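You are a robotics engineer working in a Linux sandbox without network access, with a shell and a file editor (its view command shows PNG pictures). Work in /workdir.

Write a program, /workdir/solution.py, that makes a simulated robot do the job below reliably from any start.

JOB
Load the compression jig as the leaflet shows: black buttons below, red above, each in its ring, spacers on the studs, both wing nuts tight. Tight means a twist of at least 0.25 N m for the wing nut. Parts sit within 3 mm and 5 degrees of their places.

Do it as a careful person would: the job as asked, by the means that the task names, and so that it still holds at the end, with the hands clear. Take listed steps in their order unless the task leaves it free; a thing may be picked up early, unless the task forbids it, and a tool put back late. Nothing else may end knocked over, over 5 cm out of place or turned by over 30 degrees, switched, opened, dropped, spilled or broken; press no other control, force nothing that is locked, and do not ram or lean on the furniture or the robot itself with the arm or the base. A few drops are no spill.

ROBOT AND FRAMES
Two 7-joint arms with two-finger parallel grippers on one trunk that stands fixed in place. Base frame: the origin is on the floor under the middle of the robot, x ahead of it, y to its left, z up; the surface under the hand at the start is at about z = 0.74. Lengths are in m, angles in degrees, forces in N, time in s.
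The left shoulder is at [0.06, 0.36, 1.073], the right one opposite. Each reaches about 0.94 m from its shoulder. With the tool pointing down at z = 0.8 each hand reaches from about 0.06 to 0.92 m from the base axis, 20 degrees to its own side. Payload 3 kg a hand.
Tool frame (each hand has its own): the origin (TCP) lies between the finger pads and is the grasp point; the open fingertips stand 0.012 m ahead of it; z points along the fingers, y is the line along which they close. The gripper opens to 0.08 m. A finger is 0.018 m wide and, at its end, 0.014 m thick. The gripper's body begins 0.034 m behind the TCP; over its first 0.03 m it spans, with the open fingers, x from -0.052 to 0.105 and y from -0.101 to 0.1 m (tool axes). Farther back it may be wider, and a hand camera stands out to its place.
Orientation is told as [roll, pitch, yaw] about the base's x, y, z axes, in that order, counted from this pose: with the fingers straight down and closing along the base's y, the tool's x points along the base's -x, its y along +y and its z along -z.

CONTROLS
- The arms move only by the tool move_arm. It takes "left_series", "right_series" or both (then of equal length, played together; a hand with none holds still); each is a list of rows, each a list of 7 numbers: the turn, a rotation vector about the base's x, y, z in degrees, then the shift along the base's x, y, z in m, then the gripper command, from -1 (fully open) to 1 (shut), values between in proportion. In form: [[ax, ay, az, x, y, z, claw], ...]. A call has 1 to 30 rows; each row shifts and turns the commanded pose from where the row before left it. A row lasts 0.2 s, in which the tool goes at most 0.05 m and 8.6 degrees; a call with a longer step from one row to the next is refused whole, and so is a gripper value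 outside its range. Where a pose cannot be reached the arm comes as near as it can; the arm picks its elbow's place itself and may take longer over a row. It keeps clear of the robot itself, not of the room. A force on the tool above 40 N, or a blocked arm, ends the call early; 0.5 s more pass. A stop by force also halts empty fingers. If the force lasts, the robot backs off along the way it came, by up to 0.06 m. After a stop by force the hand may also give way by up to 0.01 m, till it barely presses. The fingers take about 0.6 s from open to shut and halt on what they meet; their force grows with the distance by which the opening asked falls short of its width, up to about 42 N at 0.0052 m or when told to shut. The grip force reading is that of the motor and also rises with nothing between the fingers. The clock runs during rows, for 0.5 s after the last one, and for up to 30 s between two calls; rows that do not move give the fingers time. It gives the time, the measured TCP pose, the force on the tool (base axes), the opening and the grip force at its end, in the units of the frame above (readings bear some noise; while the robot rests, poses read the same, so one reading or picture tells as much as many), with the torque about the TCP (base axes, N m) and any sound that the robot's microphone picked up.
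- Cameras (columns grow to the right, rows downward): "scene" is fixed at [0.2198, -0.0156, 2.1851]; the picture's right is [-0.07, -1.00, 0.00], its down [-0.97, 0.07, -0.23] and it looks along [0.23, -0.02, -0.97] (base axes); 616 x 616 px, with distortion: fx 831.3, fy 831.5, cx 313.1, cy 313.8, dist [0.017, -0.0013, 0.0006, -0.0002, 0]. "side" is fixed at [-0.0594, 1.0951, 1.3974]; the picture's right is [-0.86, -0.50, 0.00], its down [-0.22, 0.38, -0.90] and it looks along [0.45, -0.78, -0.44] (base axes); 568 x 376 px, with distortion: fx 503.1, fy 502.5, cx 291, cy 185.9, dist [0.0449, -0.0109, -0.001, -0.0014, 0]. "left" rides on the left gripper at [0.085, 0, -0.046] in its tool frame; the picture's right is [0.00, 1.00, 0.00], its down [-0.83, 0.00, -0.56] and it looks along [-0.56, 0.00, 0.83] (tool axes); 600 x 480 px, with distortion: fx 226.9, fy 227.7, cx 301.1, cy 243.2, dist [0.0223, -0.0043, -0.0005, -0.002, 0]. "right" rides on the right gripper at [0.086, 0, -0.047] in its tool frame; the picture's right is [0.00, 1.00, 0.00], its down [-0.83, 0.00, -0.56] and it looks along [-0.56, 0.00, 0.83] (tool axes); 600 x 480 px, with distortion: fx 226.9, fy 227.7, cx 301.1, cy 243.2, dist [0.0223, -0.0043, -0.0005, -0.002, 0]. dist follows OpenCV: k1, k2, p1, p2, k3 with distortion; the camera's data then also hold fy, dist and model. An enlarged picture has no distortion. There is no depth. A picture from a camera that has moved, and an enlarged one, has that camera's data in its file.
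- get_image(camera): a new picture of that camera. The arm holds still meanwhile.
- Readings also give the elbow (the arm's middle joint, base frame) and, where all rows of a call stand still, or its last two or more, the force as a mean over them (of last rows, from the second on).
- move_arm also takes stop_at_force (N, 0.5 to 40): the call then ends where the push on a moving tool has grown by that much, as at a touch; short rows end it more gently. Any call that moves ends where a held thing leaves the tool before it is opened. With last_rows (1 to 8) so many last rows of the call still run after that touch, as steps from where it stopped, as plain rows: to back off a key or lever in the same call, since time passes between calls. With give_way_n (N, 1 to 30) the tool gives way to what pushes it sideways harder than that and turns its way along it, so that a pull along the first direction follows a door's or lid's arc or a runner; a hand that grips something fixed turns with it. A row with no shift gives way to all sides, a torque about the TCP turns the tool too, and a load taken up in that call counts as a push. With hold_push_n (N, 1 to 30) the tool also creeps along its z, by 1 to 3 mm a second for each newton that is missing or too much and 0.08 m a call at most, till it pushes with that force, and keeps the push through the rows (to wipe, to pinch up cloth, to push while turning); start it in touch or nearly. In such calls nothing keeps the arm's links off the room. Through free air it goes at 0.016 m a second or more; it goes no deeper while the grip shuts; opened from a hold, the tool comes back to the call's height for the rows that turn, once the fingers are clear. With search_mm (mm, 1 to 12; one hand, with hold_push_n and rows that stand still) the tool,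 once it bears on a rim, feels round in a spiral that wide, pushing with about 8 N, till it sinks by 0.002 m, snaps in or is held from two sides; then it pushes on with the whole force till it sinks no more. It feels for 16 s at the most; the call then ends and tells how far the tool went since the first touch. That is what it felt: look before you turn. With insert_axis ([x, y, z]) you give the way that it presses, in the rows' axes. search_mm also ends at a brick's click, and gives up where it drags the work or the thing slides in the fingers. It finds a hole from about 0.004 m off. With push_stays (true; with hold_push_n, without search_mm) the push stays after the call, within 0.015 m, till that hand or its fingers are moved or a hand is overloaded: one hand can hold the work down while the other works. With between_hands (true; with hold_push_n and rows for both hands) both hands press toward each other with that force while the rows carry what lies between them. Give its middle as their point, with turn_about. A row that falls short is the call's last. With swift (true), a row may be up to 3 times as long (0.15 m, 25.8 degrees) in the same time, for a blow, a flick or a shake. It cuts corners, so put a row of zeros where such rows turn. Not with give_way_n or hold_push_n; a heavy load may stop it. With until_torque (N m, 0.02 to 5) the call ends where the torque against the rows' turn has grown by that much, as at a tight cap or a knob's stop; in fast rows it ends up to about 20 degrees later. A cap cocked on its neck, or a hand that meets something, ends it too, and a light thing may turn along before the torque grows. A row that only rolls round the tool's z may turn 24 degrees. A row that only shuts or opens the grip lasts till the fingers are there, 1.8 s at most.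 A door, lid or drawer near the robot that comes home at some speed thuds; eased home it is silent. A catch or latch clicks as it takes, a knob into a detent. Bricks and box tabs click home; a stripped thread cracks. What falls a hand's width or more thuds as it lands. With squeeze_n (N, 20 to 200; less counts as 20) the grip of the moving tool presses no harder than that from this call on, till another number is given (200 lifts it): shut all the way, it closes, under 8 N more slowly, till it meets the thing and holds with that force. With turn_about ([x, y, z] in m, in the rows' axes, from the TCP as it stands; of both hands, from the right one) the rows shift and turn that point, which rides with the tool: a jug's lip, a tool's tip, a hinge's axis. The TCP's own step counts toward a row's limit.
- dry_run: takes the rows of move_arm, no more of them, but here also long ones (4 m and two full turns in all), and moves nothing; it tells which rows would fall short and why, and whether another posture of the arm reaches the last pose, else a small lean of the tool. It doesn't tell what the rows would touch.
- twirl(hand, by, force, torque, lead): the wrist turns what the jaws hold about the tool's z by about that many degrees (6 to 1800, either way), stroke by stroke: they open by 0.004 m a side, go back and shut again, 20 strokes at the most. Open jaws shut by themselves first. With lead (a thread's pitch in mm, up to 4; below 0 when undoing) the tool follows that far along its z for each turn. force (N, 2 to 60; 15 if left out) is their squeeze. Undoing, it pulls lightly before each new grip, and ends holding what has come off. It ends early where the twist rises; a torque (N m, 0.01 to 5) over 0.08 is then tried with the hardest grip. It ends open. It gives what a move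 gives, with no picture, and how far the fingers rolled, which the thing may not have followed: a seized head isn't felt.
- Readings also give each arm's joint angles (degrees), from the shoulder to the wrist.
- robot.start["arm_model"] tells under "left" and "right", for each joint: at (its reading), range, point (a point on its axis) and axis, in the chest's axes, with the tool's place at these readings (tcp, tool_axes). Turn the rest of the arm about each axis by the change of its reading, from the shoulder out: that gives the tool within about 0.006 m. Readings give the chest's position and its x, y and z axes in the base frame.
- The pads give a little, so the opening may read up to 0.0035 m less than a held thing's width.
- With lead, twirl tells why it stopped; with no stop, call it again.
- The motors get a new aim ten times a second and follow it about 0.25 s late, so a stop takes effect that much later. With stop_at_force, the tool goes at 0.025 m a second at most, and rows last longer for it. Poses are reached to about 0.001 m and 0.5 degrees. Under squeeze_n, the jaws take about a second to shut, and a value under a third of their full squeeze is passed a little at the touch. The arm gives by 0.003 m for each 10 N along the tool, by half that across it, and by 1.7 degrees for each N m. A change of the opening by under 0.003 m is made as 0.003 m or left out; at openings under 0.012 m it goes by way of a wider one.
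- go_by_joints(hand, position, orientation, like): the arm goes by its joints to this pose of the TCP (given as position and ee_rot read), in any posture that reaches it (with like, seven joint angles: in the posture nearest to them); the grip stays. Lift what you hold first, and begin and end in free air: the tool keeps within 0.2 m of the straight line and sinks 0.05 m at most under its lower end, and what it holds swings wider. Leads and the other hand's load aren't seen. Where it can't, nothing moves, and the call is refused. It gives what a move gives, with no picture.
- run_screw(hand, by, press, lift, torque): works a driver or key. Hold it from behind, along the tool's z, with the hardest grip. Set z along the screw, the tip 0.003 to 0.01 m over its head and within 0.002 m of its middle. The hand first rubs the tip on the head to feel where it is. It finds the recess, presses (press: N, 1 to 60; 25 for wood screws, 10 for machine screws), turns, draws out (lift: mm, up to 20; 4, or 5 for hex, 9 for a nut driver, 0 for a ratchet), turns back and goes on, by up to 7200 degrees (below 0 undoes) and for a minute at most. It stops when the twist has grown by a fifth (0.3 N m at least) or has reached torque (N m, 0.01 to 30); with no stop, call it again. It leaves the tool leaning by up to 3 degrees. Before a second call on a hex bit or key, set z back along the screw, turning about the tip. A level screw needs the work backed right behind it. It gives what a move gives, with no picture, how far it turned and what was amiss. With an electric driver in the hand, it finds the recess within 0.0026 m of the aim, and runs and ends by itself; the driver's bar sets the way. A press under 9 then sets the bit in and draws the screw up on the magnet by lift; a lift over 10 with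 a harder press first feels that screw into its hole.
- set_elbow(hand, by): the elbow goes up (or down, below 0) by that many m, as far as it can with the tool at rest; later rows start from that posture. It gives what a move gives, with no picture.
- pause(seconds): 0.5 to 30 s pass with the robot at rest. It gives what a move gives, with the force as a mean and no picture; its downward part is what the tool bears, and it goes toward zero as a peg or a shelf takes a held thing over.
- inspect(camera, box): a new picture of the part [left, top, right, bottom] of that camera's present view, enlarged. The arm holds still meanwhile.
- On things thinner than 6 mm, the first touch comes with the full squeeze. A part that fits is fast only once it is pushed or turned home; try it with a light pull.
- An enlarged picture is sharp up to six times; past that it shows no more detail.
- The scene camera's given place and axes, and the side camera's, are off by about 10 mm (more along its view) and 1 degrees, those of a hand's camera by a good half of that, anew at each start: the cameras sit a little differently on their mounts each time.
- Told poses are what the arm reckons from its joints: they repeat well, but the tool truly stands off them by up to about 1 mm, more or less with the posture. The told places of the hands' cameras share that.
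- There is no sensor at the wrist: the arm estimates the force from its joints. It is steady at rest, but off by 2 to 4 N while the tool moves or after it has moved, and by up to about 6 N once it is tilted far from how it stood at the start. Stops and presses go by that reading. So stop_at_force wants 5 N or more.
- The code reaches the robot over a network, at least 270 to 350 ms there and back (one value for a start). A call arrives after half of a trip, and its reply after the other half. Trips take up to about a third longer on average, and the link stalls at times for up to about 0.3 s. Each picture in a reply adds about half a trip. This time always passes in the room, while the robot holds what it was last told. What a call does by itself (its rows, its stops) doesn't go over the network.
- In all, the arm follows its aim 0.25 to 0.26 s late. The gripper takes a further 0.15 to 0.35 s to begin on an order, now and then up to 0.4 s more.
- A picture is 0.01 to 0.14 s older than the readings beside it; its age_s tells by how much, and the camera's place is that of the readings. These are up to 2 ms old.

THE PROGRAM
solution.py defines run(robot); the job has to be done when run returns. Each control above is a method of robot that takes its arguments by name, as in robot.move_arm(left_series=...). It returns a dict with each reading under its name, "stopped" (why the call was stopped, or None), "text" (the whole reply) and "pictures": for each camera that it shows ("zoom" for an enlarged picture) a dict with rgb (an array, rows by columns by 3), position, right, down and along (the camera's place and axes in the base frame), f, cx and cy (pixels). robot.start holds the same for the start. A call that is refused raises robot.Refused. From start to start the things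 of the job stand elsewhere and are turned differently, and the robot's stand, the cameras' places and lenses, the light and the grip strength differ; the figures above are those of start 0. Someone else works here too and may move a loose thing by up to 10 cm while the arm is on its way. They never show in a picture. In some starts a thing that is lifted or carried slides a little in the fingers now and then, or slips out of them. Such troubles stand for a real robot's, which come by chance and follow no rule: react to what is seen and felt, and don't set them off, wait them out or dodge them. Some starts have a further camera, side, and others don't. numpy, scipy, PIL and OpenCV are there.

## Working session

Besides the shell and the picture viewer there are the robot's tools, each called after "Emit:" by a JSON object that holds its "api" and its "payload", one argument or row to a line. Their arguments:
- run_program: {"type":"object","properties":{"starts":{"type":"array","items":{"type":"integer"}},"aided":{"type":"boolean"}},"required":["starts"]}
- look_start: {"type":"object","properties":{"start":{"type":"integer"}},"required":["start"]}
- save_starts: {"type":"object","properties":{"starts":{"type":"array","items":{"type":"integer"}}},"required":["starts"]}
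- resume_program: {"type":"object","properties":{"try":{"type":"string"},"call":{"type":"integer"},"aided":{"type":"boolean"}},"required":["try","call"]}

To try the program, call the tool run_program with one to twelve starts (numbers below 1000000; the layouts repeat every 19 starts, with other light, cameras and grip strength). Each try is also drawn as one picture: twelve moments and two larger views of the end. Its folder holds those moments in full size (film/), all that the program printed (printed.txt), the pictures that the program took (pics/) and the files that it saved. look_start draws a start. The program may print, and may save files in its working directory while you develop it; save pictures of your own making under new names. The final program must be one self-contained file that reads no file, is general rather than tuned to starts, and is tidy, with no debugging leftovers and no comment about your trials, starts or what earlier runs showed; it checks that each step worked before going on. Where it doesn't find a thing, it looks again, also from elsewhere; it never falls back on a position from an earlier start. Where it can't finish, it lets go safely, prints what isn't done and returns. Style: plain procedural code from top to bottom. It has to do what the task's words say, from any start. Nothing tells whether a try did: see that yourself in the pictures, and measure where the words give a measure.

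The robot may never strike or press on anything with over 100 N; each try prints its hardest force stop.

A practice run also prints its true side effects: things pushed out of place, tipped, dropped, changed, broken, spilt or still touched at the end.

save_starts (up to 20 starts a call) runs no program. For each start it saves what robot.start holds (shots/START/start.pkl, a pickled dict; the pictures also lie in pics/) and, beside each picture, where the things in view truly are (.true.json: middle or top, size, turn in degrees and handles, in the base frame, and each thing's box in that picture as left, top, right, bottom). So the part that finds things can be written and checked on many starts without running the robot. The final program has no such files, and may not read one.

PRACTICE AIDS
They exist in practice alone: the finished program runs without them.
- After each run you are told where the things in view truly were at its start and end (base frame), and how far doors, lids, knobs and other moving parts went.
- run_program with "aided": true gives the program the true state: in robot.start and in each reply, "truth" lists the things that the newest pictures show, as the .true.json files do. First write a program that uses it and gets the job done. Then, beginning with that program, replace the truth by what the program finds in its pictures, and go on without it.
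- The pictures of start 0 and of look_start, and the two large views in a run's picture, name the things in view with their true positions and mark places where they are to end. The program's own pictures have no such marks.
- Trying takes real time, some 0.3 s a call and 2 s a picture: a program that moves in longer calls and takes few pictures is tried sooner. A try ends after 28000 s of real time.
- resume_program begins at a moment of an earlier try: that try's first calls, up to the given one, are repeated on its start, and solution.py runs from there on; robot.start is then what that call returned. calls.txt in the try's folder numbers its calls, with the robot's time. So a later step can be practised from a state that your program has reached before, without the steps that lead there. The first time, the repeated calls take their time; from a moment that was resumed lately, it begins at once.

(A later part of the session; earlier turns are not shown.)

```bash
cd /workdir && cat src/g_handle.py; python3 -m pyflakes solution.py 2>&1 | head
```

```text
# ---------------------------------------------------------------- picking and placing
# A grip has the hand, the stance that takes the part, the part's pose in the tool's frame and its width.

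def obstacles(s, thing, place, radius=0.35):
    """Points on everything near a place but the thing itself."""
    points = np.vstack([s.clutter, skins_of(others(s, thing))])
    return points[np.hypot(*(points[:, :2] - place[:2]).T) < radius]


def finger_drop(axes):
    """How far the fingers' lowest corner lies under the tool's origin."""
    return 0.012 * abs(axes[2, 2]) + 0.009 * abs(axes[2, 0])


def body_drop(axes):
    """The same for the hand's body."""
    return -(hand_boxes(0.0)[:5] * axes[2]).min(1).sum(1).min()


def clearance(s, hand, stance, opening, points):
    """The least distance from the hand and wrist to the points, and from all but the fingers to the bench."""
    position, axes = tool_pose(stance)
    boxes, local = hand_boxes(opening), ((points - position) @ axes)[:, None]
    gaps = np.maximum(np.maximum(boxes[:, 0] - local, local - boxes[:, 1]), 0)
    wrist, axis = wrist_of(stance, s.shoulder[hand] + 0.25 * UP)
    balls = wrist + np.vstack([np.outer([-0.08, -0.04, 0, 0.04, 0.08], axis), 0.1 * (s.shoulder[hand] - wrist)])
    past_wrist = np.linalg.norm(points[:, None] - balls, axis=2).min(initial=balls[:, 2].min() - BENCH) - 0.064
    return min(np.sqrt((gaps ** 2).sum(2).min(initial=1)), position[2] - body_drop(axes) - BENCH, past_wrist)


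def crowding(gap):
    return 3 * ramp(gap, 0.012, 0.002) + ramp(gap, 0.03, 0.012) * 0.3


def grips(kind, pose):
    """The ways to take a part between the pads, each with a cost. Off-centre grips serve in tight places;
    a nut that lies on its side is taken by the tips of its wings, with the fingers square if one tip is at the bench."""
    bottom = spot(pose, SHAPES[kind].skin)[:, 2].min()
    angles = (0, 180) if kind in PLATES else (0, 180, 20, -20, 160, 200, 90, 270) if kind == "nut" else range(0, 360, 15)
    rolls, shifts = ((0, 4, -4, 8, -8), (0, 0.015, -0.015, 0.03, -0.03)) if kind in PLATES else ([0], (0, 0.0045, -0.0045))
    for angle, tilt, roll, shift in product(angles, (0, 10, -10, 20, -20, 27, -27, 33, 38, 43, 48), rolls, shifts):
        by_wings = kind == "nut" and angle % 180 == 90
        line = pose[1] @ towards(angle + 90)
        slope = np.degrees(np.arcsin(line[2]))
        axes = turn([0, 0, heading(line) - 90]) @ turn([0 if by_wings else slope + roll, 0, 0]) @ turn([0, tilt, 0]) @ FINGERS_DOWN
        middle = spot(pose, UP * (0.014 if by_wings else 0.006 if kind == "nut" else HEIGHT[kind] / 2))
        middle = middle + shift * (pose[1][:, 0] if kind in PLATES else towards(heading(line) + 90))
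        width = 0.041 if by_wings else WIDTH[kind]
        floor = (BENCH if kind in PLATES else bottom) + 0.002 + abs(axes[2, 1]) * (width / 2 + 0.02)
        rise = max(floor + finger_drop(axes) - middle[2], finger_drop(axes) - 0.007 if kind in PLATES else 0)
        if abs(slope) > 27 or rise > finger_drop(axes) + 0.0005 or (by_wings and abs(slope) > 10 and tilt):
            continue
        upward = np.cross(axes[:, 1], towards(heading(line) + 90))
        stance = stance_for((middle + upward * rise / upward[2], axes))
        frame = pose if kind == "nut" else nudged(pose, [0, 0, 0, 0, 0, angle])
        cost = (abs(tilt) / 20 + abs(roll) / 2 + abs(slope) / 5 + 3 * by_wings + 2 * (shift != 0) + 50 * max(abs(shift) - 0.015, 0)
                + 0.3 * (kind == "nut" and angle % 90 > 0))
        yield SimpleNamespace(stance=stance, hold=chained(inverse(tool_pose(stance)), frame), width=width, by_wings=by_wings, cost=cost)


def stance_at_seat(s, hand, seat, grip, thing):
    """The best stance that puts a held part on its seat, or None."""
    goal, best = chained(s.jig, upright(*seat.place)), (np.inf, None)
    if grip.by_wings:
        return None
    points = obstacles(s, thing, goal[0], 0.14)
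    for pose in turned_about(goal, (0, 180) if seat.kind in PLATES else range(0, 360, 15)):
        stance = stance_for(chained(pose, inverse(grip.hold)))
        floor = max(seat.place[2] + finger_drop(tool_pose(stance)[1]) + 0.0015, STUD_TOP - 0.0305 if seat.kind == "spacer" else 0)
        stance[2] = stance[2] if seat.kind in PLATES else max(stance[2], BENCH + floor)
        if np.abs(stance[3:5]).max() > (6 if seat.kind == "nut" else 22):
            return None
        if reachable(s, hand, stance) and reachable(s, hand, at_height(stance, TRAVEL_Z)):
            gap, wrist = clearance(s, hand, stance, grip.width + 0.009, points), wrist_turn(s, hand, stance)
            along = abs(wrap(stance[5] - heading(s.jig[1][:, 0]), 180))
            cost = crowding(gap) + (abs(wrist - 100) / 30 if seat.kind == "nut" else abs(wrist) / 200 + along / 200)
            if gap > 0.001 and cost < best[0]:
                best = cost, stance
    return best[1]


def times_blocked(s, stance):
    """How often the way down to a stance like this one was blocked."""
    return sum((np.abs(wrap(stance - other)) < [0.003, 0.003, 0.003, 3, 3, 20]).all() for other in s.blocked)


def best_grip(s, thing, seat, hands):
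    """The cheapest grip that is free of obstacles; one that reaches the seat too comes first."""
    points, options = obstacles(s, thing, thing.pose[0]), []
    for grip in grips(thing.kind, thing.pose):
        for hand in hands:
            if reachable(s, hand, grip.stance) and reachable(s, hand, grip.stance + np.r_[0.03 * UP, 0, 0, 0]):
                cost = (grip.cost + abs(wrist_turn(s, hand, grip.stance)) / 200 + abs(apart(grip.stance, s.shoulder[hand]) - 0.5)
                        + 0.2 * (hand != s.hand) + s.rng.uniform(0, 0.5) * max(thing.tries - 2, 0) + 5 * times_blocked(s, grip.stance))
                options.append((cost, SimpleNamespace(**vars(grip), hand=hand)))
    best, reaches = (np.inf, None), {}
    for cost, grip in sorted(options, key=lambda option: option[0]):
        if cost >= best[0]:
            break
        gap = clearance(s, grip.hand, grip.stance, grip.width + 0.012, points)
        if gap > 0.001:
            key = grip.hand, grip.by_wings, round(grip.hold[1][0, 2], 1), round(grip.hold[1][1, 2], 1)
            if key not in reaches:
                reaches[key] = stance_at_seat(s, grip.hand, seat, grip, thing) is not None
            cost += crowding(gap) + (0 if reaches[key] else 6 + least_lean(thing.kind, grip)[0] / 4)
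            if cost < best[0]:
                best = cost, grip
    return best[1]


def least_lean(kind, grip):
    """How nearly upright a held part can be put down, and the tilt of the tool for that."""
    options = []
    for tilt in range(-20, 53 if kind == "nut" else 41, 2):
        angle = lean(chained(tool_pose(np.r_[0, 0, 0, 0, tilt, 0]), grip.hold))
        options.append((angle if kind in ("nut", *PLATES) else min(angle, 180 - angle), tilt))
    return min(options)


def stance_at_bare_place(s, grip, thing, seat):
    """A stance that puts a held part down on the bare bench, where a hand that reaches its seat can take it."""
    hand, here = grip.hand, s.stance[grip.hand]
    tilt, goal = least_lean(thing.kind, grip)[1], spot(s.jig, seat.place)
    takers = [other for other in HANDS if spare_reach(s, other, np.r_[goal[:2], BENCH + 0.04, 0, 0, 0]) > 0.003] or HANDS
    size = np.abs(SHAPES[thing.kind].skin).max()
    options = []
    for place in GRID[::10, ::10][s.bare[::10, ::10] > size * 0.6 + 0.015]:
        if any(0.36 < apart(place, s.shoulder[other]) < 0.76 for other in takers):
            options.append((apart(place, here) + 0.3 * apart(place, goal) - 3 * min(s.bare[cell(place)], size + 0.05), place))
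    for _, place in sorted(options, key=lambda option: option[0]):
        points = obstacles(s, thing, place)
        for swing in sorted(range(-120, 121, 20), key=lambda angle: abs(angle - wrist_turn(s, hand, here))):
            stance = np.r_[place, 0, 0, tilt, easy_yaw(s, hand, np.r_[place, 0]) + swing]
            skin = spot(chained(tool_pose(stance), grip.hold), SHAPES[thing.kind].skin)
            axes = tool_pose(stance)[1]
            stance[2] = BENCH + max(-skin[:, 2].min(), finger_drop(axes) + 0.0025, body_drop(axes) + 0.007)
            room = np.linalg.norm(points[:, None, :2] - skin[::6, :2], axis=2).min(initial=1)
            if (room > 0.025 and min(s.bare[cell(point)] for point in skin[::6]) > 0.015 and reachable(s, hand, stance)
                    and clearance(s, hand, stance, grip.width + 0.02, points) > 0.006):
                return stance
    raise RuntimeError("there is no room to put a part down")


def holds(s, grip):
    return abs(s.now[grip.hand + "_width"] + 0.0012 - grip.width) < 0.0035


def let_go(s, hand, opening):
    set_jaws(s, hand, opening)
    move(s, hand, [within_reach(s, hand, at_height(s.stance[hand], s.stance[hand][2] + 0.04))], step=0.03)
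    s.grip = None


def way_out(s, thing):
    """The level shift that takes a part farthest from its neighbours and keeps it on the bench and within reach."""
    skin, points = spot(thing.pose, SHAPES[thing.kind].skin), obstacles(s, thing, thing.pose[0])
    beside = cKDTree(np.vstack([points[points[:, 2] > skin[:, 2].min() + 0.002, :2], [0, 0]]))

    def merit(shift):
        end = middle_of(thing) + shift
        room = [min(beside.query(skin[:, :2] + share * shift[:2])[0].min(), 0.03) for share in (0.2, 0.4, 0.7, 1)]
        reach = min(abs(apart(end, s.shoulder[hand]) - 0.55) for hand in HANDS)
        return sum(room) + 2 * min(s.inland[cell(end)], 0.06) - max(reach - 0.2, 0) + s.rng.uniform(0, 0.002 * thing.tries)

    return max(((0.06 if thing.kind in PLATES else 0.04) * towards(angle) for angle in range(0, 360, 15)), key=merit)


def drag_free(s, thing):
    """Presses the shut fingers on a part that no grip gets hold of and drags it to where it has more room.
    A steep plate is pressed on its upper edge."""
    skin, points = spot(thing.pose, SHAPES[thing.kind].skin), obstacles(s, thing, thing.pose[0])
    shift, best = np.r_[way_out(s, thing), 0, 0, 0], (np.inf, None, None)
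    uphill = 0.02 * np.sign(thing.pose[1][2, 1]) * (abs(thing.pose[1][2, 1]) > 0.6)
    offsets = [thing.pose[1] @ [x, uphill, 0] for x in (0, -0.04, 0.04)] if thing.kind in PLATES else [np.zeros(3)]
    for hand, offset, ahead, tilt, yaw in product(HANDS, offsets, (0, 0.1, 0.2), (0, 20, 35), range(0, 360, 20)):
        touch = middle_of(thing) + offset + ahead * shift[:3]
        touch[2] = skin[np.argsort(np.hypot(*(skin - touch)[:, :2].T))[:12], 2].max()
        axes = tool_pose(np.r_[touch, 0, tilt, yaw])[1]
        stance = np.r_[touch - axes @ [-0.009 * (tilt > 0), 0, 0.012], 0, tilt, yaw]
        cost = (tilt / 20 + 30 * np.linalg.norm(offset) + (40 if uphill else 4) * ahead
                + abs(wrist_turn(s, hand, stance)) / 200 + 5 * times_blocked(s, stance))
        if cost < best[0] and all(reachable(s, hand, other) for other in (stance, stance + shift, at_height(stance, stance[2] + 0.02))):
            gap = min(clearance(s, hand, stance + share * shift, 0.0, points) for share in (0, 0.5, 1))
            if gap > 0.001 and cost + crowding(gap) < best[0]:
                best = cost + crowding(gap), hand, stance
    _, hand, stance = best
    if hand is None:
        s.blanks.append((thing.kind, thing.pose[0]))
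    else:
        make_way(s, hand)
        s.hand, s.opening[hand] = hand, 0.0
        s.blocked.append(stance)
        above, below = at_height(stance, stance[2] + 0.02), at_height(stance, stance[2] - 0.008)
        if not travel(s, hand, above) and move(s, hand, [below], step=0.001, stop_at_force=6):
            pressed = at_height(stance, s.stance[hand][2] - (0.003 if thing.kind in PLATES else 0.0013))
            move(s, hand, [pressed, pressed + shift], step=0.004, stop_at_force=20)
        let_go(s, hand, 0.0)
        s.dropped.add(thing.kind)
        s.checked = False
    survey(s)


def approach(s, thing, seat):
    """Looks at a part closely with the hand that is to take it; gives the grip, or None."""
    thing.tries += 1
    if thing.tries > 12:
        raise RuntimeError(f"a part ({thing.kind}) cannot be taken")
    grip = best_grip(s, thing, seat, HANDS)
    hand = s.hand = grip.hand if grip else min(HANDS, key=lambda name: abs(apart(thing.pose[0], s.shoulder[name]) - 0.5))
    make_way(s, hand)
    s.opening[hand] = 0.08
    travel(s, hand, lookout(s, hand, thing.pose[0], grip.stance[5] if grip else easy_yaw(s, hand, thing.pose[0])))
    if not examine(s, hand, thing):
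        s.blanks.append((thing.kind, thing.pose[0]))
        survey(s)
        return None
    for empty in [] if s.unloading else s.seats:
        if empty.kind == thing.kind and not empty.filled and sits_well(empty, chained(inverse(s.jig), thing.pose)):
            count_as_seated(s, thing, empty)
            return None
    grip = best_grip(s, thing, seat, HANDS)
    if grip is None or thing.misses >= 3:
        return drag_free(s, thing)
    s.hand = grip.hand
    return grip if s.hand == hand else None


def count_as_seated(s, thing, seat):
    s.loose = [other for other in s.loose if other is not thing]
    seat.filled = upright(*seat.place[:2], seat.place[2] + 0.006 * (seat.kind == "nut"))


def level_plate(s, grip):
    """Turns a held plate level about its highest edge, so that it comes off a stud without binding."""
    pose = chained(tool_pose(s.stance[grip.hand]), grip.hold)
    level = upright(*pose[0][:2], spot(pose, SHAPES["top"].skin)[:, 2].max() - HEIGHT["top"], heading(pose[1][:, 0]))
    move(s, grip.hand, [stance_for(chained(level, inverse(grip.hold)))], step=0.004, stop_at_force=20)


def pick_up(s, thing, grip):
    """Goes down on a part and grips it; tells whether the jaws have it. For a grip by the wings it feels for the bench first."""
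    hand, z = grip.hand, grip.stance[2]
    s.opening[hand] = grip.width + 0.012
    above, low = at_height(grip.stance, z + 0.025), at_height(grip.stance, z + 0.003 * grip.by_wings)
    if travel(s, hand, above) or move(s, hand, [low], stop_at_force=10):
        s.blocked.append(grip.stance)
    else:
        if grip.by_wings:
            move(s, hand, [at_height(grip.stance, z - 0.005)], step=0.0006, stop_at_force=7)
            move(s, hand, [at_height(s.stance[hand], s.stance[hand][2] + 0.0006)])
        set_jaws(s, hand, 0.0)
        if holds(s, grip):
            s.grip = grip
            if thing.kind in PLATES and lean(thing.pose) > 2.5:
                level_plate(s, grip)
            return True
    thing.misses += 1
    let_go(s, hand, grip.width + 0.014)
    return False


def follow_slide(s, thing, grip):
    """Looks at the held part and corrects the hold for how it has slid; tells whether it was seen well.
    A small part counts as tipped only where that explains the picture much better."""
    tool, plate = tool_pose(s.stance[grip.hand]), thing.kind in PLATES
    pose, found = chained(tool, grip.hold), []
    view = snap(s, grip.hand, spot(pose, SHAPES[thing.kind].skin))
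    for tilts, give in (([0], 3 if plate else 0.2), ([-18, -12, -6, 6, 12, 18], 3)):
        guesses = [nudged(pose, [0, 0, z, 0, tilt, 0]) for z in np.arange(-0.008, 0.003, 0.001) for tilt in tilts]
        slack = [0.004, 0.001, 0.003, 6, give, 1] if plate else [0.0001, 0.001, 0.003, 0.2, give, 3]
        found.append(fit([view], SHAPES[thing.kind], guesses, [], slack, 0.004 * plate, 0.001))
    seen, quality = found[int(found[1][1] > found[0][1] + 0.2)]
    if quality > 0.4:
        grip.hold = chained(inverse(tool), seen)
    return quality > 0.4


def put_down(s, thing, seat, grip):
    """Puts a held part on a bare place, from where it can be taken anew; tells whether it got there."""
    stance = stance_at_bare_place(s, grip, thing, seat)
    if travel(s, grip.hand, at_height(stance, stance[2] + 0.012)) or not holds(s, grip):
        return False
    move(s, grip.hand, [stance], stop_at_force=8)
    pose = chained(tool_pose(s.stance[grip.hand]), grip.hold)
    thing.pose = upright(*spot(pose, UP * HEIGHT[thing.kind] / 2)[:2], BENCH, heading(pose[1][:, 0]))
    let_go(s, grip.hand, grip.width + 0.02)
    return True


def carry_to_seat(s, thing, seat, grip):
    """Brings a held part to its seat and looks at both; gives the stance that seats it, or None."""
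    hand = grip.hand
    stance = stance_at_seat(s, hand, seat, grip, thing)
    if stance is None:
        return None
    over = at_height(stance, TRAVEL_Z)
    if thing.kind in PLATES:
        over[:3] += 0.075 * s.jig[1][:, 1] * np.sign((s.shoulder[hand] - s.jig[0]) @ s.jig[1][:, 1])
    if travel(s, hand, within_reach(s, hand, over)) or not holds(s, grip) or not follow_slide(s, thing, grip):
        return None
    held = [(thing.kind, chained(tool_pose(s.stance[hand]), grip.hold))]
    if not place_jig(s, [snap(s, hand, spot(s.jig, SHAPES["jig"].skin))], held=held):
        s.checked = False
        return None
    return stance_at_seat(s, hand, seat, grip, thing)


def feel_for_stud(s, hand, kind, radius):
    """Lets a hole that bears on a stud's shoulder find the stud. The robot's search pushes on till it is
    stopped, which with a spacer would be by the palm, so a spacer is only rubbed round once."""
    if kind == "spacer":
        low = at_height(s.stance[hand], s.stance[hand][2] - 0.0015)
        move(s, hand, [low + np.r_[radius * towards(angle), 0, 0, 0] for angle in range(0, 361, 45)] + [low])
    else:
        play(s, hand, [np.zeros(6)] * 2, hold_push_n=6, search_mm=3)


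def centre_button(s, seat, hand):
    """Looks at a held button that bears on its seat and shifts it to the middle of its ring."""
    place = chained(s.jig, upright(*seat.place))
    view = snap(s, hand, spot(place, SHAPES[seat.kind].skin), 0.025)
    button, quality = fit([view], SHAPES[seat.kind], [place], solids_of(stacked(s)), LEVEL, 0.004, 0.0005)
    slack = [0.002, 0.002, 0.0002, 0.1, 0.1, 0.5]
    jig, jig_quality = fit([view], stack_shape(s), [s.jig], solids_of([(seat.kind, button)]), slack, 0.002, 0.0005)
    shift, here = np.r_[(spot(jig, seat.place) - button[0])[:2], 0, 0, 0, 0], s.stance[hand]
    if quality > 0.42 and jig_quality > 0.5 and np.linalg.norm(shift) > 0.0005:
        raised = at_height(here, here[2] + 0.004)
        move(s, hand, [raised, raised + shift, at_height(here + shift, here[2] + 0.0005)], step=0.004)


def lower_onto_seat(s, seat, grip, stance):
    """Lowers a held part gently, feeling for the studs if it has holes; tells whether it got down."""
    hand, depth = grip.hand, stance[2] - spot(tool_pose(stance), grip.hold[0])[2]
    above = at_height(stance, stance[2] + 0.015 if seat.kind in BUTTONS else BENCH + STUD_TOP + depth + 0.005)
    if travel(s, hand, above) or not holds(s, grip):
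        return False
    lowest = stance[2] + {"nut": 0.0095, "spacer": 0.008, "middle": 0.0025, "top": 0.0025}.get(seat.kind, 0.004)
    for radius in (0, 0.0013, 0.0023):
        if radius:
            feel_for_stud(s, hand, seat.kind, radius)
            stance = np.r_[s.stance[hand][:2], stance[2:]]
        if holds(s, grip):
            move(s, hand, [at_height(stance, stance[2] - (0.0012 if seat.kind in BUTTONS else 0.0005))], stop_at_force=8)
        if s.stance[hand][2] < lowest or seat.kind in BUTTONS or not holds(s, grip):
            break
    return holds(s, grip) and s.stance[hand][2] < lowest


def seat_part(s, thing, seat, grip):
    """Puts a held part on its seat; tells whether it got there."""
    for _ in range(3):
        stance = carry_to_seat(s, thing, seat, grip) if holds(s, grip) else None
        if stance is None:
            return False
        if lower_onto_seat(s, seat, grip, stance):
            if seat.kind in BUTTONS:
                centre_button(s, seat, grip.hand)
            elif seat.kind == "nut":
                start_nut(s, grip)
            count_as_seated(s, thing, seat)
            let_go(s, grip.hand, grip.width + 0.009)
            s.checked = False
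            return True
    return False


def bring(s, thing, seat):
    """Takes a part to its seat. One that cannot go there at once, or that lies astray on the jig, goes to a bare place."""
    grip = approach(s, thing, seat)
    if grip is None or not pick_up(s, thing, grip):
        return
    if not lies_on_jig(s, thing) and seat_part(s, thing, seat, grip):
        return
    if not holds(s, grip) or not put_down(s, thing, seat, grip):
        s.dropped.add(thing.kind)
        s.checked = False
        let_go(s, grip.hand, grip.width + 0.009)
        survey(s)


def clear_jig(s):
    """Takes what lies loose on the jig off it, from the top down."""
    for _ in range(40):
        astray = [thing for thing in s.loose if lies_on_jig(s, thing)]
        if not astray:
            return
        thing = max(astray, key=lambda part: (-(part.tries // 3), middle_of(part)[2]))
        bring(s, thing, next(seat for seat in s.seats if seat.kind == thing.kind and not seat.filled))
    raise RuntimeError("a stray part cannot be taken off the jig")
python3.13: No module named pyflakes
```

Emit:
{"api": "run_program", "payload": {
  "starts": [140,141,142,143,144,145,146,147,148,149,150,151]
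}}

```text
start 140: the program ran to its end; ended at 1265 s after 629 calls; force stops 0; side effects: none; picture: runs/057_start140/film.png
truly, at the start (base frame, m): compression jig middle [0.659, -0.129, 0.776], turned -136.0 degrees; spacer ring middle [0.865, 0.04, 0.745], turned -63.0 degrees; spacer ring middle [0.685, 0.0, 0.745], turned 37.0 degrees; rubber button middle [0.494, -0.446, 0.746], turned 87.0 degrees; rubber button middle [0.756, -0.292, 0.746], turned -157.0 degrees; rubber button middle [0.711, -0.361, 0.746], turned -137.0 degrees; middle plate middle [0.715, 0.128, 0.758], turned -89.0 degrees; spacer ring middle [0.623, 0.057, 0.745], turned 165.0 degrees; spacer ring middle [0.649, 0.138, 0.745], turned -94.0 degrees; rubber button middle [0.845, -0.224, 0.746], turned 76.0 degrees; rubber button middle [0.737, 0.004, 0.746], turned -110.0 degrees; rubber button middle [0.798, -0.024, 0.746], turned 156.0 degrees; top plate middle [0.795, 0.13, 0.758], turned -89.0 degrees; wing nut middle [0.529, -0.261, 0.75], turned 95.0 degrees; wing nut middle [0.702, -0.487, 0.75], turned 38.0 degrees; plate rest middle [0.755, 0.129, 0.747], turned -89.0 degrees
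truly, at the end (base frame, m): compression jig middle [0.658, -0.129, 0.776], turned -136.0 degrees; spacer ring middle [0.706, -0.083, 0.783], turned -123.0 degrees; spacer ring middle [0.61, -0.176, 0.763], turned 48.0 degrees; rubber button middle [0.684, -0.105, 0.764], turned 115.0 degrees; rubber button middle [0.658, -0.129, 0.764], turned -173.0 degrees; rubber button middle [0.633, -0.153, 0.764], turned -139.0 degrees; middle plate middle [0.658, -0.13, 0.774], turned -136.0 degrees; spacer ring middle [0.705, -0.083, 0.763], turned 134.0 degrees; spacer ring middle [0.61, -0.176, 0.783], turned -170.0 degrees; rubber button middle [0.683, -0.105, 0.784], turned 59.0 degrees; rubber button middle [0.658, -0.129, 0.784], turned -126.0 degrees; rubber button middle [0.633, -0.153, 0.784], turned 111.0 degrees; top plate middle [0.658, -0.129, 0.794], turned -136.0 degrees; wing nut middle [0.61, -0.176, 0.809], turned 118.0 degrees; wing nut middle [0.706, -0.083, 0.809], turned -6.0 degrees
The jig is loaded and both wing nuts are tight.

start 141: the program ran to its end; ended at 975 s after 493 calls; force stops 0; side effects: none; picture: runs/057_start141/film.png
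truly, at the start (base frame, m): compression jig middle [0.686, 0.068, 0.776], turned -61.0 degrees; spacer ring middle [0.519, 0.259, 0.745], turned 41.0 degrees; spacer ring middle [0.775, 0.274, 0.745], turned -72.0 degrees; rubber button middle [0.792, -0.095, 0.746], turned 78.0 degrees; rubber button middle [0.53, -0.025, 0.746], turned 35.0 degrees; rubber button middle [0.584, -0.067, 0.746], turned 94.0 degrees; middle plate middle [0.613, 0.265, 0.758], turned -90.0 degrees; spacer ring middle [0.652, 0.399, 0.745], turned -126.0 degrees; spacer ring middle [0.763, 0.354, 0.745], turned 77.0 degrees; rubber button middle [0.761, -0.199, 0.746], turned -144.0 degrees; rubber button middle [0.747, -0.323, 0.746], turned -114.0 degrees; rubber button middle [0.476, -0.163, 0.746], turned -83.0 degrees; top plate middle [0.693, 0.265, 0.758], turned -90.0 degrees; wing nut middle [0.528, -0.101, 0.75], turned -38.0 degrees; wing nut middle [0.676, -0.278, 0.75], turned 104.0 degrees; plate rest middle [0.653, 0.265, 0.747], turned -90.0 degrees
truly, at the end (base frame, m): compression jig middle [0.682, 0.066, 0.776], turned -65.0 degrees; spacer ring middle [0.653, 0.127, 0.763], turned 36.0 degrees; spacer ring middle [0.71, 0.005, 0.763], turned -108.0 degrees; rubber button middle [0.696, 0.034, 0.764], turned 149.0 degrees; rubber button middle [0.667, 0.098, 0.764], turned 46.0 degrees; rubber button middle [0.681, 0.066, 0.764], turned 119.0 degrees; middle plate middle [0.681, 0.067, 0.774], turned -65.0 degrees; spacer ring middle [0.653, 0.126, 0.783], turned -145.0 degrees; spacer ring middle [0.71, 0.005, 0.783], turned 12.0 degrees; rubber button middle [0.682, 0.066, 0.784], turned -118.0 degrees; rubber button middle [0.666, 0.099, 0.784],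 turned -73.0 degrees; rubber button middle [0.696, 0.035, 0.784], turned -43.0 degrees; top plate middle [0.681, 0.067, 0.794], turned -65.0 degrees; wing nut middle [0.71, 0.006, 0.809], turned 98.0 degrees; wing nut middle [0.653, 0.127, 0.809], turned -29.0 degrees
The jig is loaded and both wing nuts are tight.

start 142: the program ran to its end; ended at 1128 s after 536 calls; force stops 0; side effects: none; picture: runs/057_start142/film.png
truly, at the start (base frame, m): compression jig middle [0.448, -0.281, 0.776], turned -29.0 degrees; spacer ring middle [0.373, -0.064, 0.745], turned 110.0 degrees; spacer ring middle [0.626, 0.36, 0.745], turned -21.0 degrees; rubber button middle [0.664, -0.239, 0.746], turned -9.0 degrees; rubber button middle [0.592, -0.226, 0.746], turned -33.0 degrees; rubber button middle [0.611, -0.332, 0.746], turned 154.0 degrees; middle plate middle [0.529, 0.157, 0.758], turned -96.0 degrees; spacer ring middle [0.453, 0.28, 0.745], turned 43.0 degrees; spacer ring middle [0.548, 0.279, 0.745], turned -100.0 degrees; rubber button middle [0.699, 0.185, 0.746], turned 166.0 degrees; rubber button middle [0.518, -0.06, 0.746], turned 7.0 degrees; rubber button middle [0.677, -0.4, 0.746], turned 38.0 degrees; top plate middle [0.608, 0.148, 0.758], turned -96.0 degrees; wing nut middle [0.508, -0.454, 0.75], turned 169.0 degrees; wing nut middle [0.599, -0.166, 0.75], turned -22.0 degrees; plate rest middle [0.569, 0.152, 0.747], turned -96.0 degrees
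truly, at the end (base frame, m): compression jig middle [0.442, -0.285, 0.776], turned -33.0 degrees; spacer ring middle [0.497, -0.322, 0.763], turned 15.0 degrees; spacer ring middle [0.386, -0.248, 0.783], turned -40.0 degrees; rubber button middle [0.414, -0.266, 0.764], turned -87.0 degrees; rubber button middle [0.442, -0.285, 0.764], turned -81.0 degrees; rubber button middle [0.471, -0.304, 0.764], turned 121.0 degrees; middle plate middle [0.442, -0.286, 0.774], turned 147.0 degrees; spacer ring middle [0.386, -0.247, 0.763], turned 85.0 degrees; spacer ring middle [0.498, -0.322, 0.783], turned -134.0 degrees; rubber button middle [0.412, -0.265, 0.784], turned 148.0 degrees; rubber button middle [0.442, -0.285, 0.784], turned 65.0 degrees; rubber button middle [0.471, -0.304, 0.784], turned -40.0 degrees; top plate middle [0.442, -0.286, 0.794], turned -33.0 degrees; wing nut middle [0.498, -0.322, 0.809], turned 7.0 degrees; wing nut middle [0.386, -0.248, 0.809], turned -27.0 degrees
The jig is loaded and both wing nuts are tight.

start 143: the program ran to its end; ended at 1156 s after 582 calls; force stops 0; side effects: none; picture: runs/057_start143/film.png
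truly, at the start (base frame, m): compression jig middle [0.531, 0.015, 0.776], turned 8.0 degrees; spacer ring middle [0.378, 0.131, 0.745], turned -169.0 degrees; spacer ring middle [0.656, 0.479, 0.745], turned 71.0 degrees; rubber button middle [0.702, -0.332, 0.746], turned -48.0 degrees; rubber button middle [0.42, -0.177, 0.746], turned -47.0 degrees; rubber button middle [0.552, -0.13, 0.746], turned 168.0 degrees; middle plate middle [0.543, 0.189, 0.758], turned -81.0 degrees; spacer ring middle [0.488, 0.544, 0.745], turned 165.0 degrees; spacer ring middle [0.576, 0.361, 0.745], turned -11.0 degrees; rubber button middle [0.763, 0.226, 0.746], turned 71.0 degrees; rubber button middle [0.614, -0.256, 0.746], turned -51.0 degrees; rubber button middle [0.636, -0.091, 0.746], turned 68.0 degrees; top plate middle [0.622, 0.202, 0.758], turned -81.0 degrees; wing nut middle [0.734, -0.106, 0.75], turned 81.0 degrees; wing nut middle [0.639, -0.335, 0.75], turned -98.0 degrees; plate rest middle [0.582, 0.196, 0.747], turned -81.0 degrees
truly, at the end (base frame, m): compression jig middle [0.528, 0.013, 0.776], turned 4.0 degrees; spacer ring middle [0.46, 0.008, 0.763], turned 105.0 degrees; spacer ring middle [0.461, 0.008, 0.783], turned 1.0 degrees; rubber button middle [0.562, 0.014, 0.764], turned -27.0 degrees; rubber button middle [0.493, 0.01, 0.764], turned -89.0 degrees; rubber button middle [0.527, 0.013, 0.764], turned -135.0 degrees; middle plate middle [0.528, 0.013, 0.774], turned -176.0 degrees; spacer ring middle [0.594, 0.017, 0.783], turned 109.0 degrees; spacer ring middle [0.594, 0.018, 0.763], turned -32.0 degrees; rubber button middle [0.563, 0.015, 0.784], turned 135.0 degrees; rubber button middle [0.493, 0.01, 0.784], turned -77.0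 degrees; rubber button middle [0.528, 0.012, 0.784], turned 99.0 degrees; top plate middle [0.527, 0.013, 0.794], turned -176.0 degrees; wing nut middle [0.461, 0.008, 0.809], turned -68.0 degrees; wing nut middle [0.594, 0.018, 0.809], turned 91.0 degrees
The jig is loaded and both wing nuts are tight.

start 144: the program ran to its end; ended at 1141 s after 570 calls; force stops 0; side effects: none; picture: runs/057_start144/film.png
truly, at the start (base frame, m): compression jig middle [0.543, -0.199, 0.776], turned 57.0 degrees; spacer ring middle [0.678, -0.056, 0.745], turned 46.0 degrees; spacer ring middle [0.511, 0.314, 0.745], turned -89.0 degrees; rubber button middle [0.501, 0.037, 0.746], turned -156.0 degrees; rubber button middle [0.671, -0.275, 0.746], turned 56.0 degrees; rubber button middle [0.564, -0.348, 0.746], turned 103.0 degrees; middle plate middle [0.623, 0.088, 0.758], turned -71.0 degrees; spacer ring middle [0.45, 0.155, 0.745], turned 177.0 degrees; spacer ring middle [0.71, 0.269, 0.745], turned 165.0 degrees; rubber button middle [0.731, -0.21, 0.746], turned 155.0 degrees; rubber button middle [0.703, -0.116, 0.746], turned 146.0 degrees; rubber button middle [0.616, -0.412, 0.746], turned -168.0 degrees; top plate middle [0.699, 0.114, 0.758], turned -71.0 degrees; wing nut middle [0.652, -0.214, 0.75], turned 120.0 degrees; wing nut middle [0.658, -0.321, 0.75], turned -3.0 degrees; plate rest middle [0.661, 0.101, 0.747], turned -71.0 degrees
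truly, at the end (base frame, m): compression jig middle [0.542, -0.2, 0.776], turned 58.0 degrees; spacer ring middle [0.507, -0.256, 0.763], turned -57.0 degrees; spacer ring middle [0.507, -0.256, 0.783], turned -152.0 degrees; rubber button middle [0.561, -0.17, 0.764], turned 172.0 degrees; rubber button middle [0.542, -0.2, 0.764], turned 38.0 degrees; rubber button middle [0.524, -0.229, 0.764], turned 87.0 degrees; middle plate middle [0.543, -0.199, 0.774], turned -122.0 degrees; spacer ring middle [0.578, -0.143, 0.763], turned 130.0 degrees; spacer ring middle [0.578, -0.144, 0.783], turned 112.0 degrees; rubber button middle [0.562, -0.17, 0.784], turned -179.0 degrees; rubber button middle [0.542, -0.2, 0.784], turned 143.0 degrees; rubber button middle [0.525, -0.228, 0.784], turned -155.0 degrees; top plate middle [0.543, -0.2, 0.794], turned -122.0 degrees; wing nut middle [0.506, -0.256, 0.809], turned -147.0 degrees; wing nut middle [0.578, -0.143, 0.809], turned -103.0 degrees
The jig is loaded and both wing nuts are tight.

start 145: the program ran to its end; ended at 1074 s after 530 calls; force stops 0; side effects: none; picture: runs/057_start145/film.png
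truly, at the start (base frame, m): compression jig middle [0.553, -0.128, 0.776], turned 41.0 degrees; spacer ring middle [0.676, -0.111, 0.745], turned 26.0 degrees; spacer ring middle [0.666, 0.246, 0.745], turned 43.0 degrees; rubber button middle [0.6, -0.405, 0.746], turned -76.0 degrees; rubber button middle [0.676, -0.249, 0.746], turned 54.0 degrees; rubber button middle [0.747, -0.023, 0.746], turned 112.0 degrees; middle plate middle [0.661, 0.116, 0.758], turned -81.0 degrees; spacer ring middle [0.732, 0.371, 0.745], turned -2.0 degrees; spacer ring middle [0.509, -0.013, 0.745], turned 166.0 degrees; rubber button middle [0.766, -0.174, 0.746], turned -152.0 degrees; rubber button middle [0.704, -0.177, 0.746], turned -160.0 degrees; rubber button middle [0.718, -0.343, 0.746], turned 59.0 degrees; top plate middle [0.74, 0.129, 0.758], turned -81.0 degrees; wing nut middle [0.934, -0.422, 0.75], turned 64.0 degrees; wing nut middle [0.565, -0.253, 0.75], turned 164.0 degrees; plate rest middle [0.701, 0.123, 0.747], turned -81.0 degrees
truly, at the end (base frame, m): compression jig middle [0.547, -0.128, 0.776], turned 40.0 degrees; spacer ring middle [0.598, -0.085, 0.763], turned 67.0 degrees; spacer ring middle [0.497, -0.171, 0.783], turned -6.0 degrees; rubber button middle [0.574, -0.105, 0.764], turned -80.0 degrees; rubber button middle [0.548, -0.128, 0.764], turned 34.0 degrees; rubber button middle [0.521, -0.15, 0.764], turned 92.0 degrees; middle plate middle [0.548, -0.127, 0.774], turned -140.0 degrees; spacer ring middle [0.598, -0.085, 0.783], turned -50.0 degrees; spacer ring middle [0.496, -0.171, 0.763], turned 115.0 degrees; rubber button middle [0.522, -0.15, 0.784], turned -142.0 degrees; rubber button middle [0.549, -0.128, 0.784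], turned -118.0 degrees; rubber button middle [0.574, -0.106, 0.784], turned 84.0 degrees; top plate middle [0.547, -0.128, 0.794], turned -140.0 degrees; wing nut middle [0.599, -0.085, 0.809], turned -160.0 degrees; wing nut middle [0.496, -0.171, 0.809], turned -90.0 degrees
The jig is loaded and both wing nuts are tight.

start 146: the program ran to its end; ended at 1027 s after 504 calls; force stops 0; side effects: none; picture: runs/057_start146/film.png
truly, at the start (base frame, m): compression jig middle [0.4, 0.094, 0.776], turned 165.0 degrees; spacer ring middle [0.656, 0.436, 0.745], turned 42.0 degrees; spacer ring middle [0.44, 0.182, 0.745], turned -19.0 degrees; rubber button middle [0.302, -0.221, 0.746], turned -36.0 degrees; rubber button middle [0.588, 0.112, 0.746], turned 150.0 degrees; rubber button middle [0.559, -0.02, 0.746], turned 119.0 degrees; middle plate middle [0.565, 0.242, 0.758], turned -71.0 degrees; spacer ring middle [0.413, 0.284, 0.745], turned 49.0 degrees; spacer ring middle [0.483, 0.475, 0.745], turned -142.0 degrees; rubber button middle [0.542, 0.046, 0.746], turned -26.0 degrees; rubber button middle [0.479, -0.078, 0.746], turned 54.0 degrees; rubber button middle [0.526, -0.165, 0.746], turned -171.0 degrees; top plate middle [0.64, 0.267, 0.758], turned -71.0 degrees; wing nut middle [0.534, -0.253, 0.75], turned 175.0 degrees; wing nut middle [0.656, 0.036, 0.75], turned 157.0 degrees; leaflet middle [0.825, 0.006, 0.873], turned -93.0 degrees
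truly, at the end (base frame, m): compression jig middle [0.397, 0.089, 0.776], turned 161.0 degrees; spacer ring middle [0.334, 0.11, 0.783], turned 67.0 degrees; spacer ring middle [0.46, 0.068, 0.763], turned 67.0 degrees; rubber button middle [0.363, 0.101, 0.764], turned 47.0 degrees; rubber button middle [0.397, 0.089, 0.764], turned -154.0 degrees; rubber button middle [0.43, 0.077, 0.764], turned -170.0 degrees; middle plate middle [0.397, 0.09, 0.774], turned -19.0 degrees; spacer ring middle [0.333, 0.111, 0.763], turned 105.0 degrees; spacer ring middle [0.46, 0.068, 0.783], turned -130.0 degrees; rubber button middle [0.398, 0.089, 0.784], turned 15.0 degrees; rubber button middle [0.431, 0.078, 0.784], turned 96.0 degrees; rubber button middle [0.363, 0.101, 0.784], turned -130.0 degrees; top plate middle [0.397, 0.09, 0.794], turned -19.0 degrees; wing nut middle [0.334, 0.111, 0.809], turned 123.0 degrees; wing nut middle [0.46, 0.067, 0.809], turned -41.0 degrees
The jig is loaded and both wing nuts are tight.

start 147: the program ran to its end; ended at 1151 s after 577 calls; force stops 0; side effects: none; picture: runs/057_start147/film.png
truly, at the start (base frame, m): compression jig middle [0.609, -0.181, 0.776], turned -178.0 degrees; spacer ring middle [0.86, 0.183, 0.745], turned 82.0 degrees; spacer ring middle [0.758, -0.024, 0.745], turned -60.0 degrees; rubber button middle [0.601, -0.332, 0.746], turned -145.0 degrees; rubber button middle [0.736, -0.253, 0.746], turned -166.0 degrees; rubber button middle [0.857, -0.1, 0.746], turned 172.0 degrees; middle plate middle [0.652, 0.136, 0.758], turned -92.0 degrees; spacer ring middle [0.493, 0.124, 0.745], turned 44.0 degrees; spacer ring middle [0.807, 0.357, 0.745], turned 6.0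 degrees; rubber button middle [0.836, 0.107, 0.746], turned -112.0 degrees; rubber button middle [0.67, -0.385, 0.746], turned 42.0 degrees; rubber button middle [0.693, -0.044, 0.746], turned -177.0 degrees; top plate middle [0.732, 0.134, 0.758], turned -92.0 degrees; wing nut middle [0.753, -0.307, 0.75], turned 157.0 degrees; wing nut middle [0.672, -0.313, 0.75], turned 61.0 degrees; plate rest middle [0.692, 0.135, 0.747], turned -92.0 degrees
truly, at the end (base frame, m): compression jig middle [0.606, -0.183, 0.776], turned 179.0 degrees; spacer ring middle [0.54, -0.182, 0.783], turned -13.0 degrees; spacer ring middle [0.539, -0.182, 0.763], turned -76.0 degrees; rubber button middle [0.572, -0.182, 0.764], turned -175.0 degrees; rubber button middle [0.605, -0.183, 0.764], turned 150.0 degrees; rubber button middle [0.64, -0.185, 0.764], turned 82.0 degrees; middle plate middle [0.605, -0.184, 0.774], turned 179.0 degrees; spacer ring middle [0.673, -0.184, 0.763], turned -32.0 degrees; spacer ring middle [0.673, -0.184, 0.783], turned -23.0 degrees; rubber button middle [0.641, -0.183, 0.784], turned -17.0 degrees; rubber button middle [0.571, -0.183, 0.784], turned 12.0 degrees; rubber button middle [0.606, -0.183, 0.784], turned 155.0 degrees; top plate middle [0.606, -0.183, 0.794], turned -1.0 degrees; wing nut middle [0.673, -0.184, 0.809], turned 92.0 degrees; wing nut middle [0.539, -0.182, 0.809], turned 130.0 degrees
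The jig is loaded and both wing nuts are tight.

start 148: the program ran to its end; ended at 994 s after 478 calls; force stops 0; side effects: none; picture: runs/057_start148/film.png
truly, at the start (base frame, m): compression jig middle [0.718, 0.0, 0.776], turned -90.0 degrees; spacer ring middle [0.635, -0.067, 0.745], turned 58.0 degrees; spacer ring middle [0.724, 0.388, 0.745], turned 139.0 degrees; rubber button middle [0.692, -0.214, 0.746], turned 111.0 degrees; rubber button middle [0.549, -0.282, 0.746], turned 29.0 degrees; rubber button middle [0.536, -0.362, 0.746], turned 81.0 degrees; middle plate middle [0.772, 0.23, 0.758], turned -66.0 degrees; spacer ring middle [0.639, 0.111, 0.745], turned -120.0 degrees; spacer ring middle [0.656, 0.259, 0.745], turned -95.0 degrees; rubber button middle [0.807, -0.075, 0.746], turned -49.0 degrees; rubber button middle [0.635, -0.182, 0.746], turned -54.0 degrees; rubber button middle [0.679, -0.385, 0.746], turned -133.0 degrees; top plate middle [0.846, 0.262, 0.758], turned -66.0 degrees; wing nut middle [0.571, -0.055, 0.75], turned -117.0 degrees; wing nut middle [0.818, -0.192, 0.75], turned -147.0 degrees; plate rest middle [0.809, 0.246, 0.747], turned -66.0 degrees
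truly, at the end (base frame, m): compression jig middle [0.718, -0.001, 0.776], turned -90.0 degrees; spacer ring middle [0.718, -0.067, 0.763], turned 133.0 degrees; spacer ring middle [0.719, 0.066, 0.783], turned 94.0 degrees; rubber button middle [0.719, 0.0, 0.764], turned -175.0 degrees; rubber button middle [0.719, -0.036, 0.764], turned 59.0 degrees; rubber button middle [0.719, 0.034, 0.764], turned 126.0 degrees; middle plate middle [0.719, 0.0, 0.774], turned -91.0 degrees; spacer ring middle [0.719, 0.066, 0.763], turned -151.0 degrees; spacer ring middle [0.719, -0.068, 0.783], turned -126.0 degrees; rubber button middle [0.719, -0.001, 0.784], turned -140.0 degrees; rubber button middle [0.719, -0.035, 0.784], turned -24.0 degrees; rubber button middle [0.719, 0.036, 0.784], turned -87.0 degrees; top plate middle [0.719, 0.0, 0.794], turned -90.0 degrees; wing nut middle [0.718, -0.068, 0.809], turned 59.0 degrees; wing nut middle [0.719, 0.066, 0.809], turned -180.0 degrees
The jig is loaded and both wing nuts are tight.

start 149: the program ran to its end; ended at 1104 s after 528 calls; force stops 0; side effects: none; picture: runs/057_start149/film.png
truly, at the start (base frame, m): compression jig middle [0.639, -0.189, 0.776], turned -79.0 degrees; spacer ring middle [0.719, -0.029, 0.745], turned 14.0 degrees; spacer ring middle [0.553, 0.28, 0.745], turned -175.0 degrees; rubber button middle [0.683, -0.4, 0.746], turned 140.0 degrees; rubber button middle [0.414, -0.123, 0.746], turned 34.0 degrees; rubber button middle [0.705, -0.514, 0.746], turned -114.0 degrees; middle plate middle [0.583, 0.096, 0.758], turned -96.0 degrees; spacer ring middle [0.69, 0.239, 0.745], turned 120.0 degrees; spacer ring middle [0.501, 0.097, 0.745],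 turned 162.0 degrees; rubber button middle [0.739, -0.26, 0.746], turned -54.0 degrees; rubber button middle [0.537, -0.368, 0.746], turned 99.0 degrees; rubber button middle [0.468, -0.139, 0.746], turned -175.0 degrees; top plate middle [0.663, 0.088, 0.758], turned -96.0 degrees; wing nut middle [0.502, -0.453, 0.75], turned -109.0 degrees; wing nut middle [0.66, -0.335, 0.75], turned -14.0 degrees; plate rest middle [0.623, 0.092, 0.747], turned -96.0 degrees
truly, at the end (base frame, m): compression jig middle [0.638, -0.189, 0.776], turned -80.0 degrees; spacer ring middle [0.65, -0.255, 0.763], turned 3.0 degrees; spacer ring middle [0.627, -0.123, 0.783], turned 165.0 degrees; rubber button middle [0.638, -0.189, 0.764], turned 180.0 degrees; rubber button middle [0.644, -0.224, 0.764], turned -46.0 degrees; rubber button middle [0.632, -0.155, 0.764], turned -44.0 degrees; middle plate middle [0.638, -0.19, 0.774], turned -80.0 degrees; spacer ring middle [0.65, -0.256, 0.783], turned 128.0 degrees; spacer ring middle [0.627, -0.124, 0.763], turned 105.0 degrees; rubber button middle [0.638, -0.189, 0.784], turned 1.0 degrees; rubber button middle [0.644, -0.223, 0.784], turned 155.0 degrees; rubber button middle [0.632, -0.155, 0.784], turned -150.0 degrees; top plate middle [0.638, -0.189, 0.795], turned -80.0 degrees; wing nut middle [0.626, -0.123, 0.809], turned 174.0 degrees; wing nut middle [0.649, -0.255, 0.809], turned -126.0 degrees
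The jig is loaded and both wing nuts are tight.

start 150: the program ran to its end; ended at 1375 s after 674 calls; force stops 0; side effects: none; picture: runs/057_start150/film.png
truly, at the start (base frame, m): compression jig middle [0.622, -0.069, 0.776], turned -23.0 degrees; spacer ring middle [0.806, -0.038, 0.745], turned 169.0 degrees; spacer ring middle [0.549, 0.354, 0.745], turned -82.0 degrees; rubber button middle [0.607, -0.459, 0.746], turned -78.0 degrees; rubber button middle [0.877, -0.059, 0.746], turned 168.0 degrees; rubber button middle [0.713, -0.254, 0.746], turned 113.0 degrees; middle plate middle [0.706, 0.17, 0.758], turned -80.0 degrees; spacer ring middle [0.88, 0.093, 0.745], turned 164.0 degrees; spacer ring middle [0.567, 0.103, 0.745], turned 99.0 degrees; rubber button middle [0.807, -0.304, 0.746], turned 48.0 degrees; rubber button middle [0.772, -0.09, 0.746], turned 162.0 degrees; rubber button middle [0.791, -0.204, 0.746], turned 126.0 degrees; top plate middle [0.785, 0.184, 0.758], turned -80.0 degrees; wing nut middle [0.644, -0.281, 0.75], turned -59.0 degrees; wing nut middle [0.886, -0.258, 0.75], turned 96.0 degrees; plate rest middle [0.746, 0.177, 0.747], turned -80.0 degrees
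truly, at the end (base frame, m): compression jig middle [0.62, -0.07, 0.776], turned -26.0 degrees; spacer ring middle [0.68, -0.099, 0.763], turned -158.0 degrees; spacer ring middle [0.56, -0.04, 0.783], turned -79.0 degrees; rubber button middle [0.589, -0.054, 0.764], turned 46.0 degrees; rubber button middle [0.651, -0.086, 0.764], turned -175.0 degrees; rubber button middle [0.62, -0.072, 0.764], turned 28.0 degrees; middle plate middle [0.62, -0.069, 0.774], turned -26.0 degrees; spacer ring middle [0.68, -0.1, 0.783], turned -148.0 degrees; spacer ring middle [0.56, -0.041, 0.763], turned 163.0 degrees; rubber button middle [0.588, -0.054, 0.784], turned 156.0 degrees; rubber button middle [0.62, -0.069, 0.784], turned -75.0 degrees; rubber button middle [0.65, -0.085, 0.784], turned 174.0 degrees; top plate middle [0.62, -0.07, 0.794], turned -26.0 degrees; wing nut middle [0.68, -0.1, 0.809], turned -53.0 degrees; wing nut middle [0.56, -0.04, 0.809], turned 8.0 degrees
The jig is loaded and both wing nuts are tight.

start 151: the program ran to its end; ended at 1133 s after 555 calls; force stops 0; side effects: none; picture: runs/057_start151/film.png
truly, at the start (base frame, m): compression jig middle [0.552, 0.004, 0.776], turned -14.0 degrees; spacer ring middle [0.388, 0.19, 0.745], turned 163.0 degrees; spacer ring middle [0.6, 0.414, 0.745], turned 5.0 degrees; rubber button middle [0.697, -0.294, 0.746], turned 180.0 degrees; rubber button middle [0.767, -0.246, 0.746], turned 149.0 degrees; rubber button middle [0.593, 0.152, 0.746], turned 180.0 degrees; middle plate middle [0.552, 0.278, 0.758], turned -89.0 degrees; spacer ring middle [0.539, 0.164, 0.745], turned -115.0 degrees; spacer ring middle [0.645, 0.098, 0.745], turned -11.0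 degrees; rubber button middle [0.595, 0.106, 0.746], turned -4.0 degrees; rubber button middle [0.387, 0.057, 0.746], turned 26.0 degrees; rubber button middle [0.566, -0.122, 0.746], turned 136.0 degrees; top plate middle [0.632, 0.279, 0.758], turned -89.0 degrees; wing nut middle [0.634, -0.107, 0.75], turned -90.0 degrees; wing nut middle [0.394, -0.245, 0.75], turned -165.0 degrees; plate rest middle [0.592, 0.278, 0.747], turned -89.0 degrees
truly, at the end (base frame, m): compression jig middle [0.553, 0.009, 0.776], turned -19.0 degrees; spacer ring middle [0.616, -0.012, 0.783], turned 156.0 degrees; spacer ring middle [0.49, 0.031, 0.783], turned -31.0 degrees; rubber button middle [0.52, 0.02, 0.764], turned -64.0 degrees; rubber button middle [0.585, -0.001, 0.764], turned 7.0 degrees; rubber button middle [0.553, 0.01, 0.764], turned -169.0 degrees; middle plate middle [0.552, 0.009, 0.774], turned -18.0 degrees; spacer ring middle [0.49, 0.03, 0.763], turned -118.0 degrees; spacer ring middle [0.616, -0.012, 0.763], turned -44.0 degrees; rubber button middle [0.553, 0.009, 0.784], turned 7.0 degrees; rubber button middle [0.519, 0.02, 0.784], turned 67.0 degrees; rubber button middle [0.586, -0.002, 0.784], turned -123.0 degrees; top plate middle [0.553, 0.009, 0.794], turned -18.0 degrees; wing nut middle [0.616, -0.012, 0.809], turned 28.0 degrees; wing nut middle [0.489, 0.03, 0.809], turned 154.0 degrees
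The jig is loaded and both wing nuts are tight.
```

```bash
cd /workdir && cp solution.py dev/final_057.py && cat src/[a-y]_*.py | cmp - solution.py && echo "solution == src" ; cat dev/endcheck.py; ls runs/057_start140; cat runs/057_start1*/printed.txt | sort | uniq -c
```

```text
solution == src
# lines: start  jig x y yaw | then x y z of the 14 parts in the reply's order (mm)
import sys,numpy as np
K='sp sp bk bk bk mid sp sp rd rd rd top nut nut'.split()
for line in sys.stdin:
    v=[float(x) for x in line.replace('|',' ').split()]
    if not v: continue
    st,j,yaw,P=int(v[0]),np.array(v[1:3]),np.radians(v[3]),np.array(v[4:]).reshape(14,3)
    R=np.array([[np.cos(yaw),-np.sin(yaw)],[np.sin(yaw),np.cos(yaw)]]); out=[];used=set()
    for k,p in zip(K,P):
        q=np.r_[(p[:2]-j)@R,p[2]]
        opts={'sp':[(x,0,z) for x in(-66.5,66.5) for z in(762.7,782.7)],'bk':[(x,0,764) for x in(-35,0,35)],'rd':[(x,0,784) for x in(-35,0,35)],'mid':[(0,0,774)],'top':[(0,0,794)],'nut':[(x,0,808.7) for x in(-66.5,66.5)]}[k]
        o=min(opts,key=lambda o:np.linalg.norm(q-o)); used.add((k,o)); out.append(np.linalg.norm(q-o))
    print(st,'seats',len(used),'worst %.1f (%s)'%(max(out),K[int(np.argmax(out))]),' '.join('%.1f'%x for x in out))
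calls.txt
film
film.png
pics
printed.txt
solution.py
     12 The jig is loaded and both wing nuts are tight.
```

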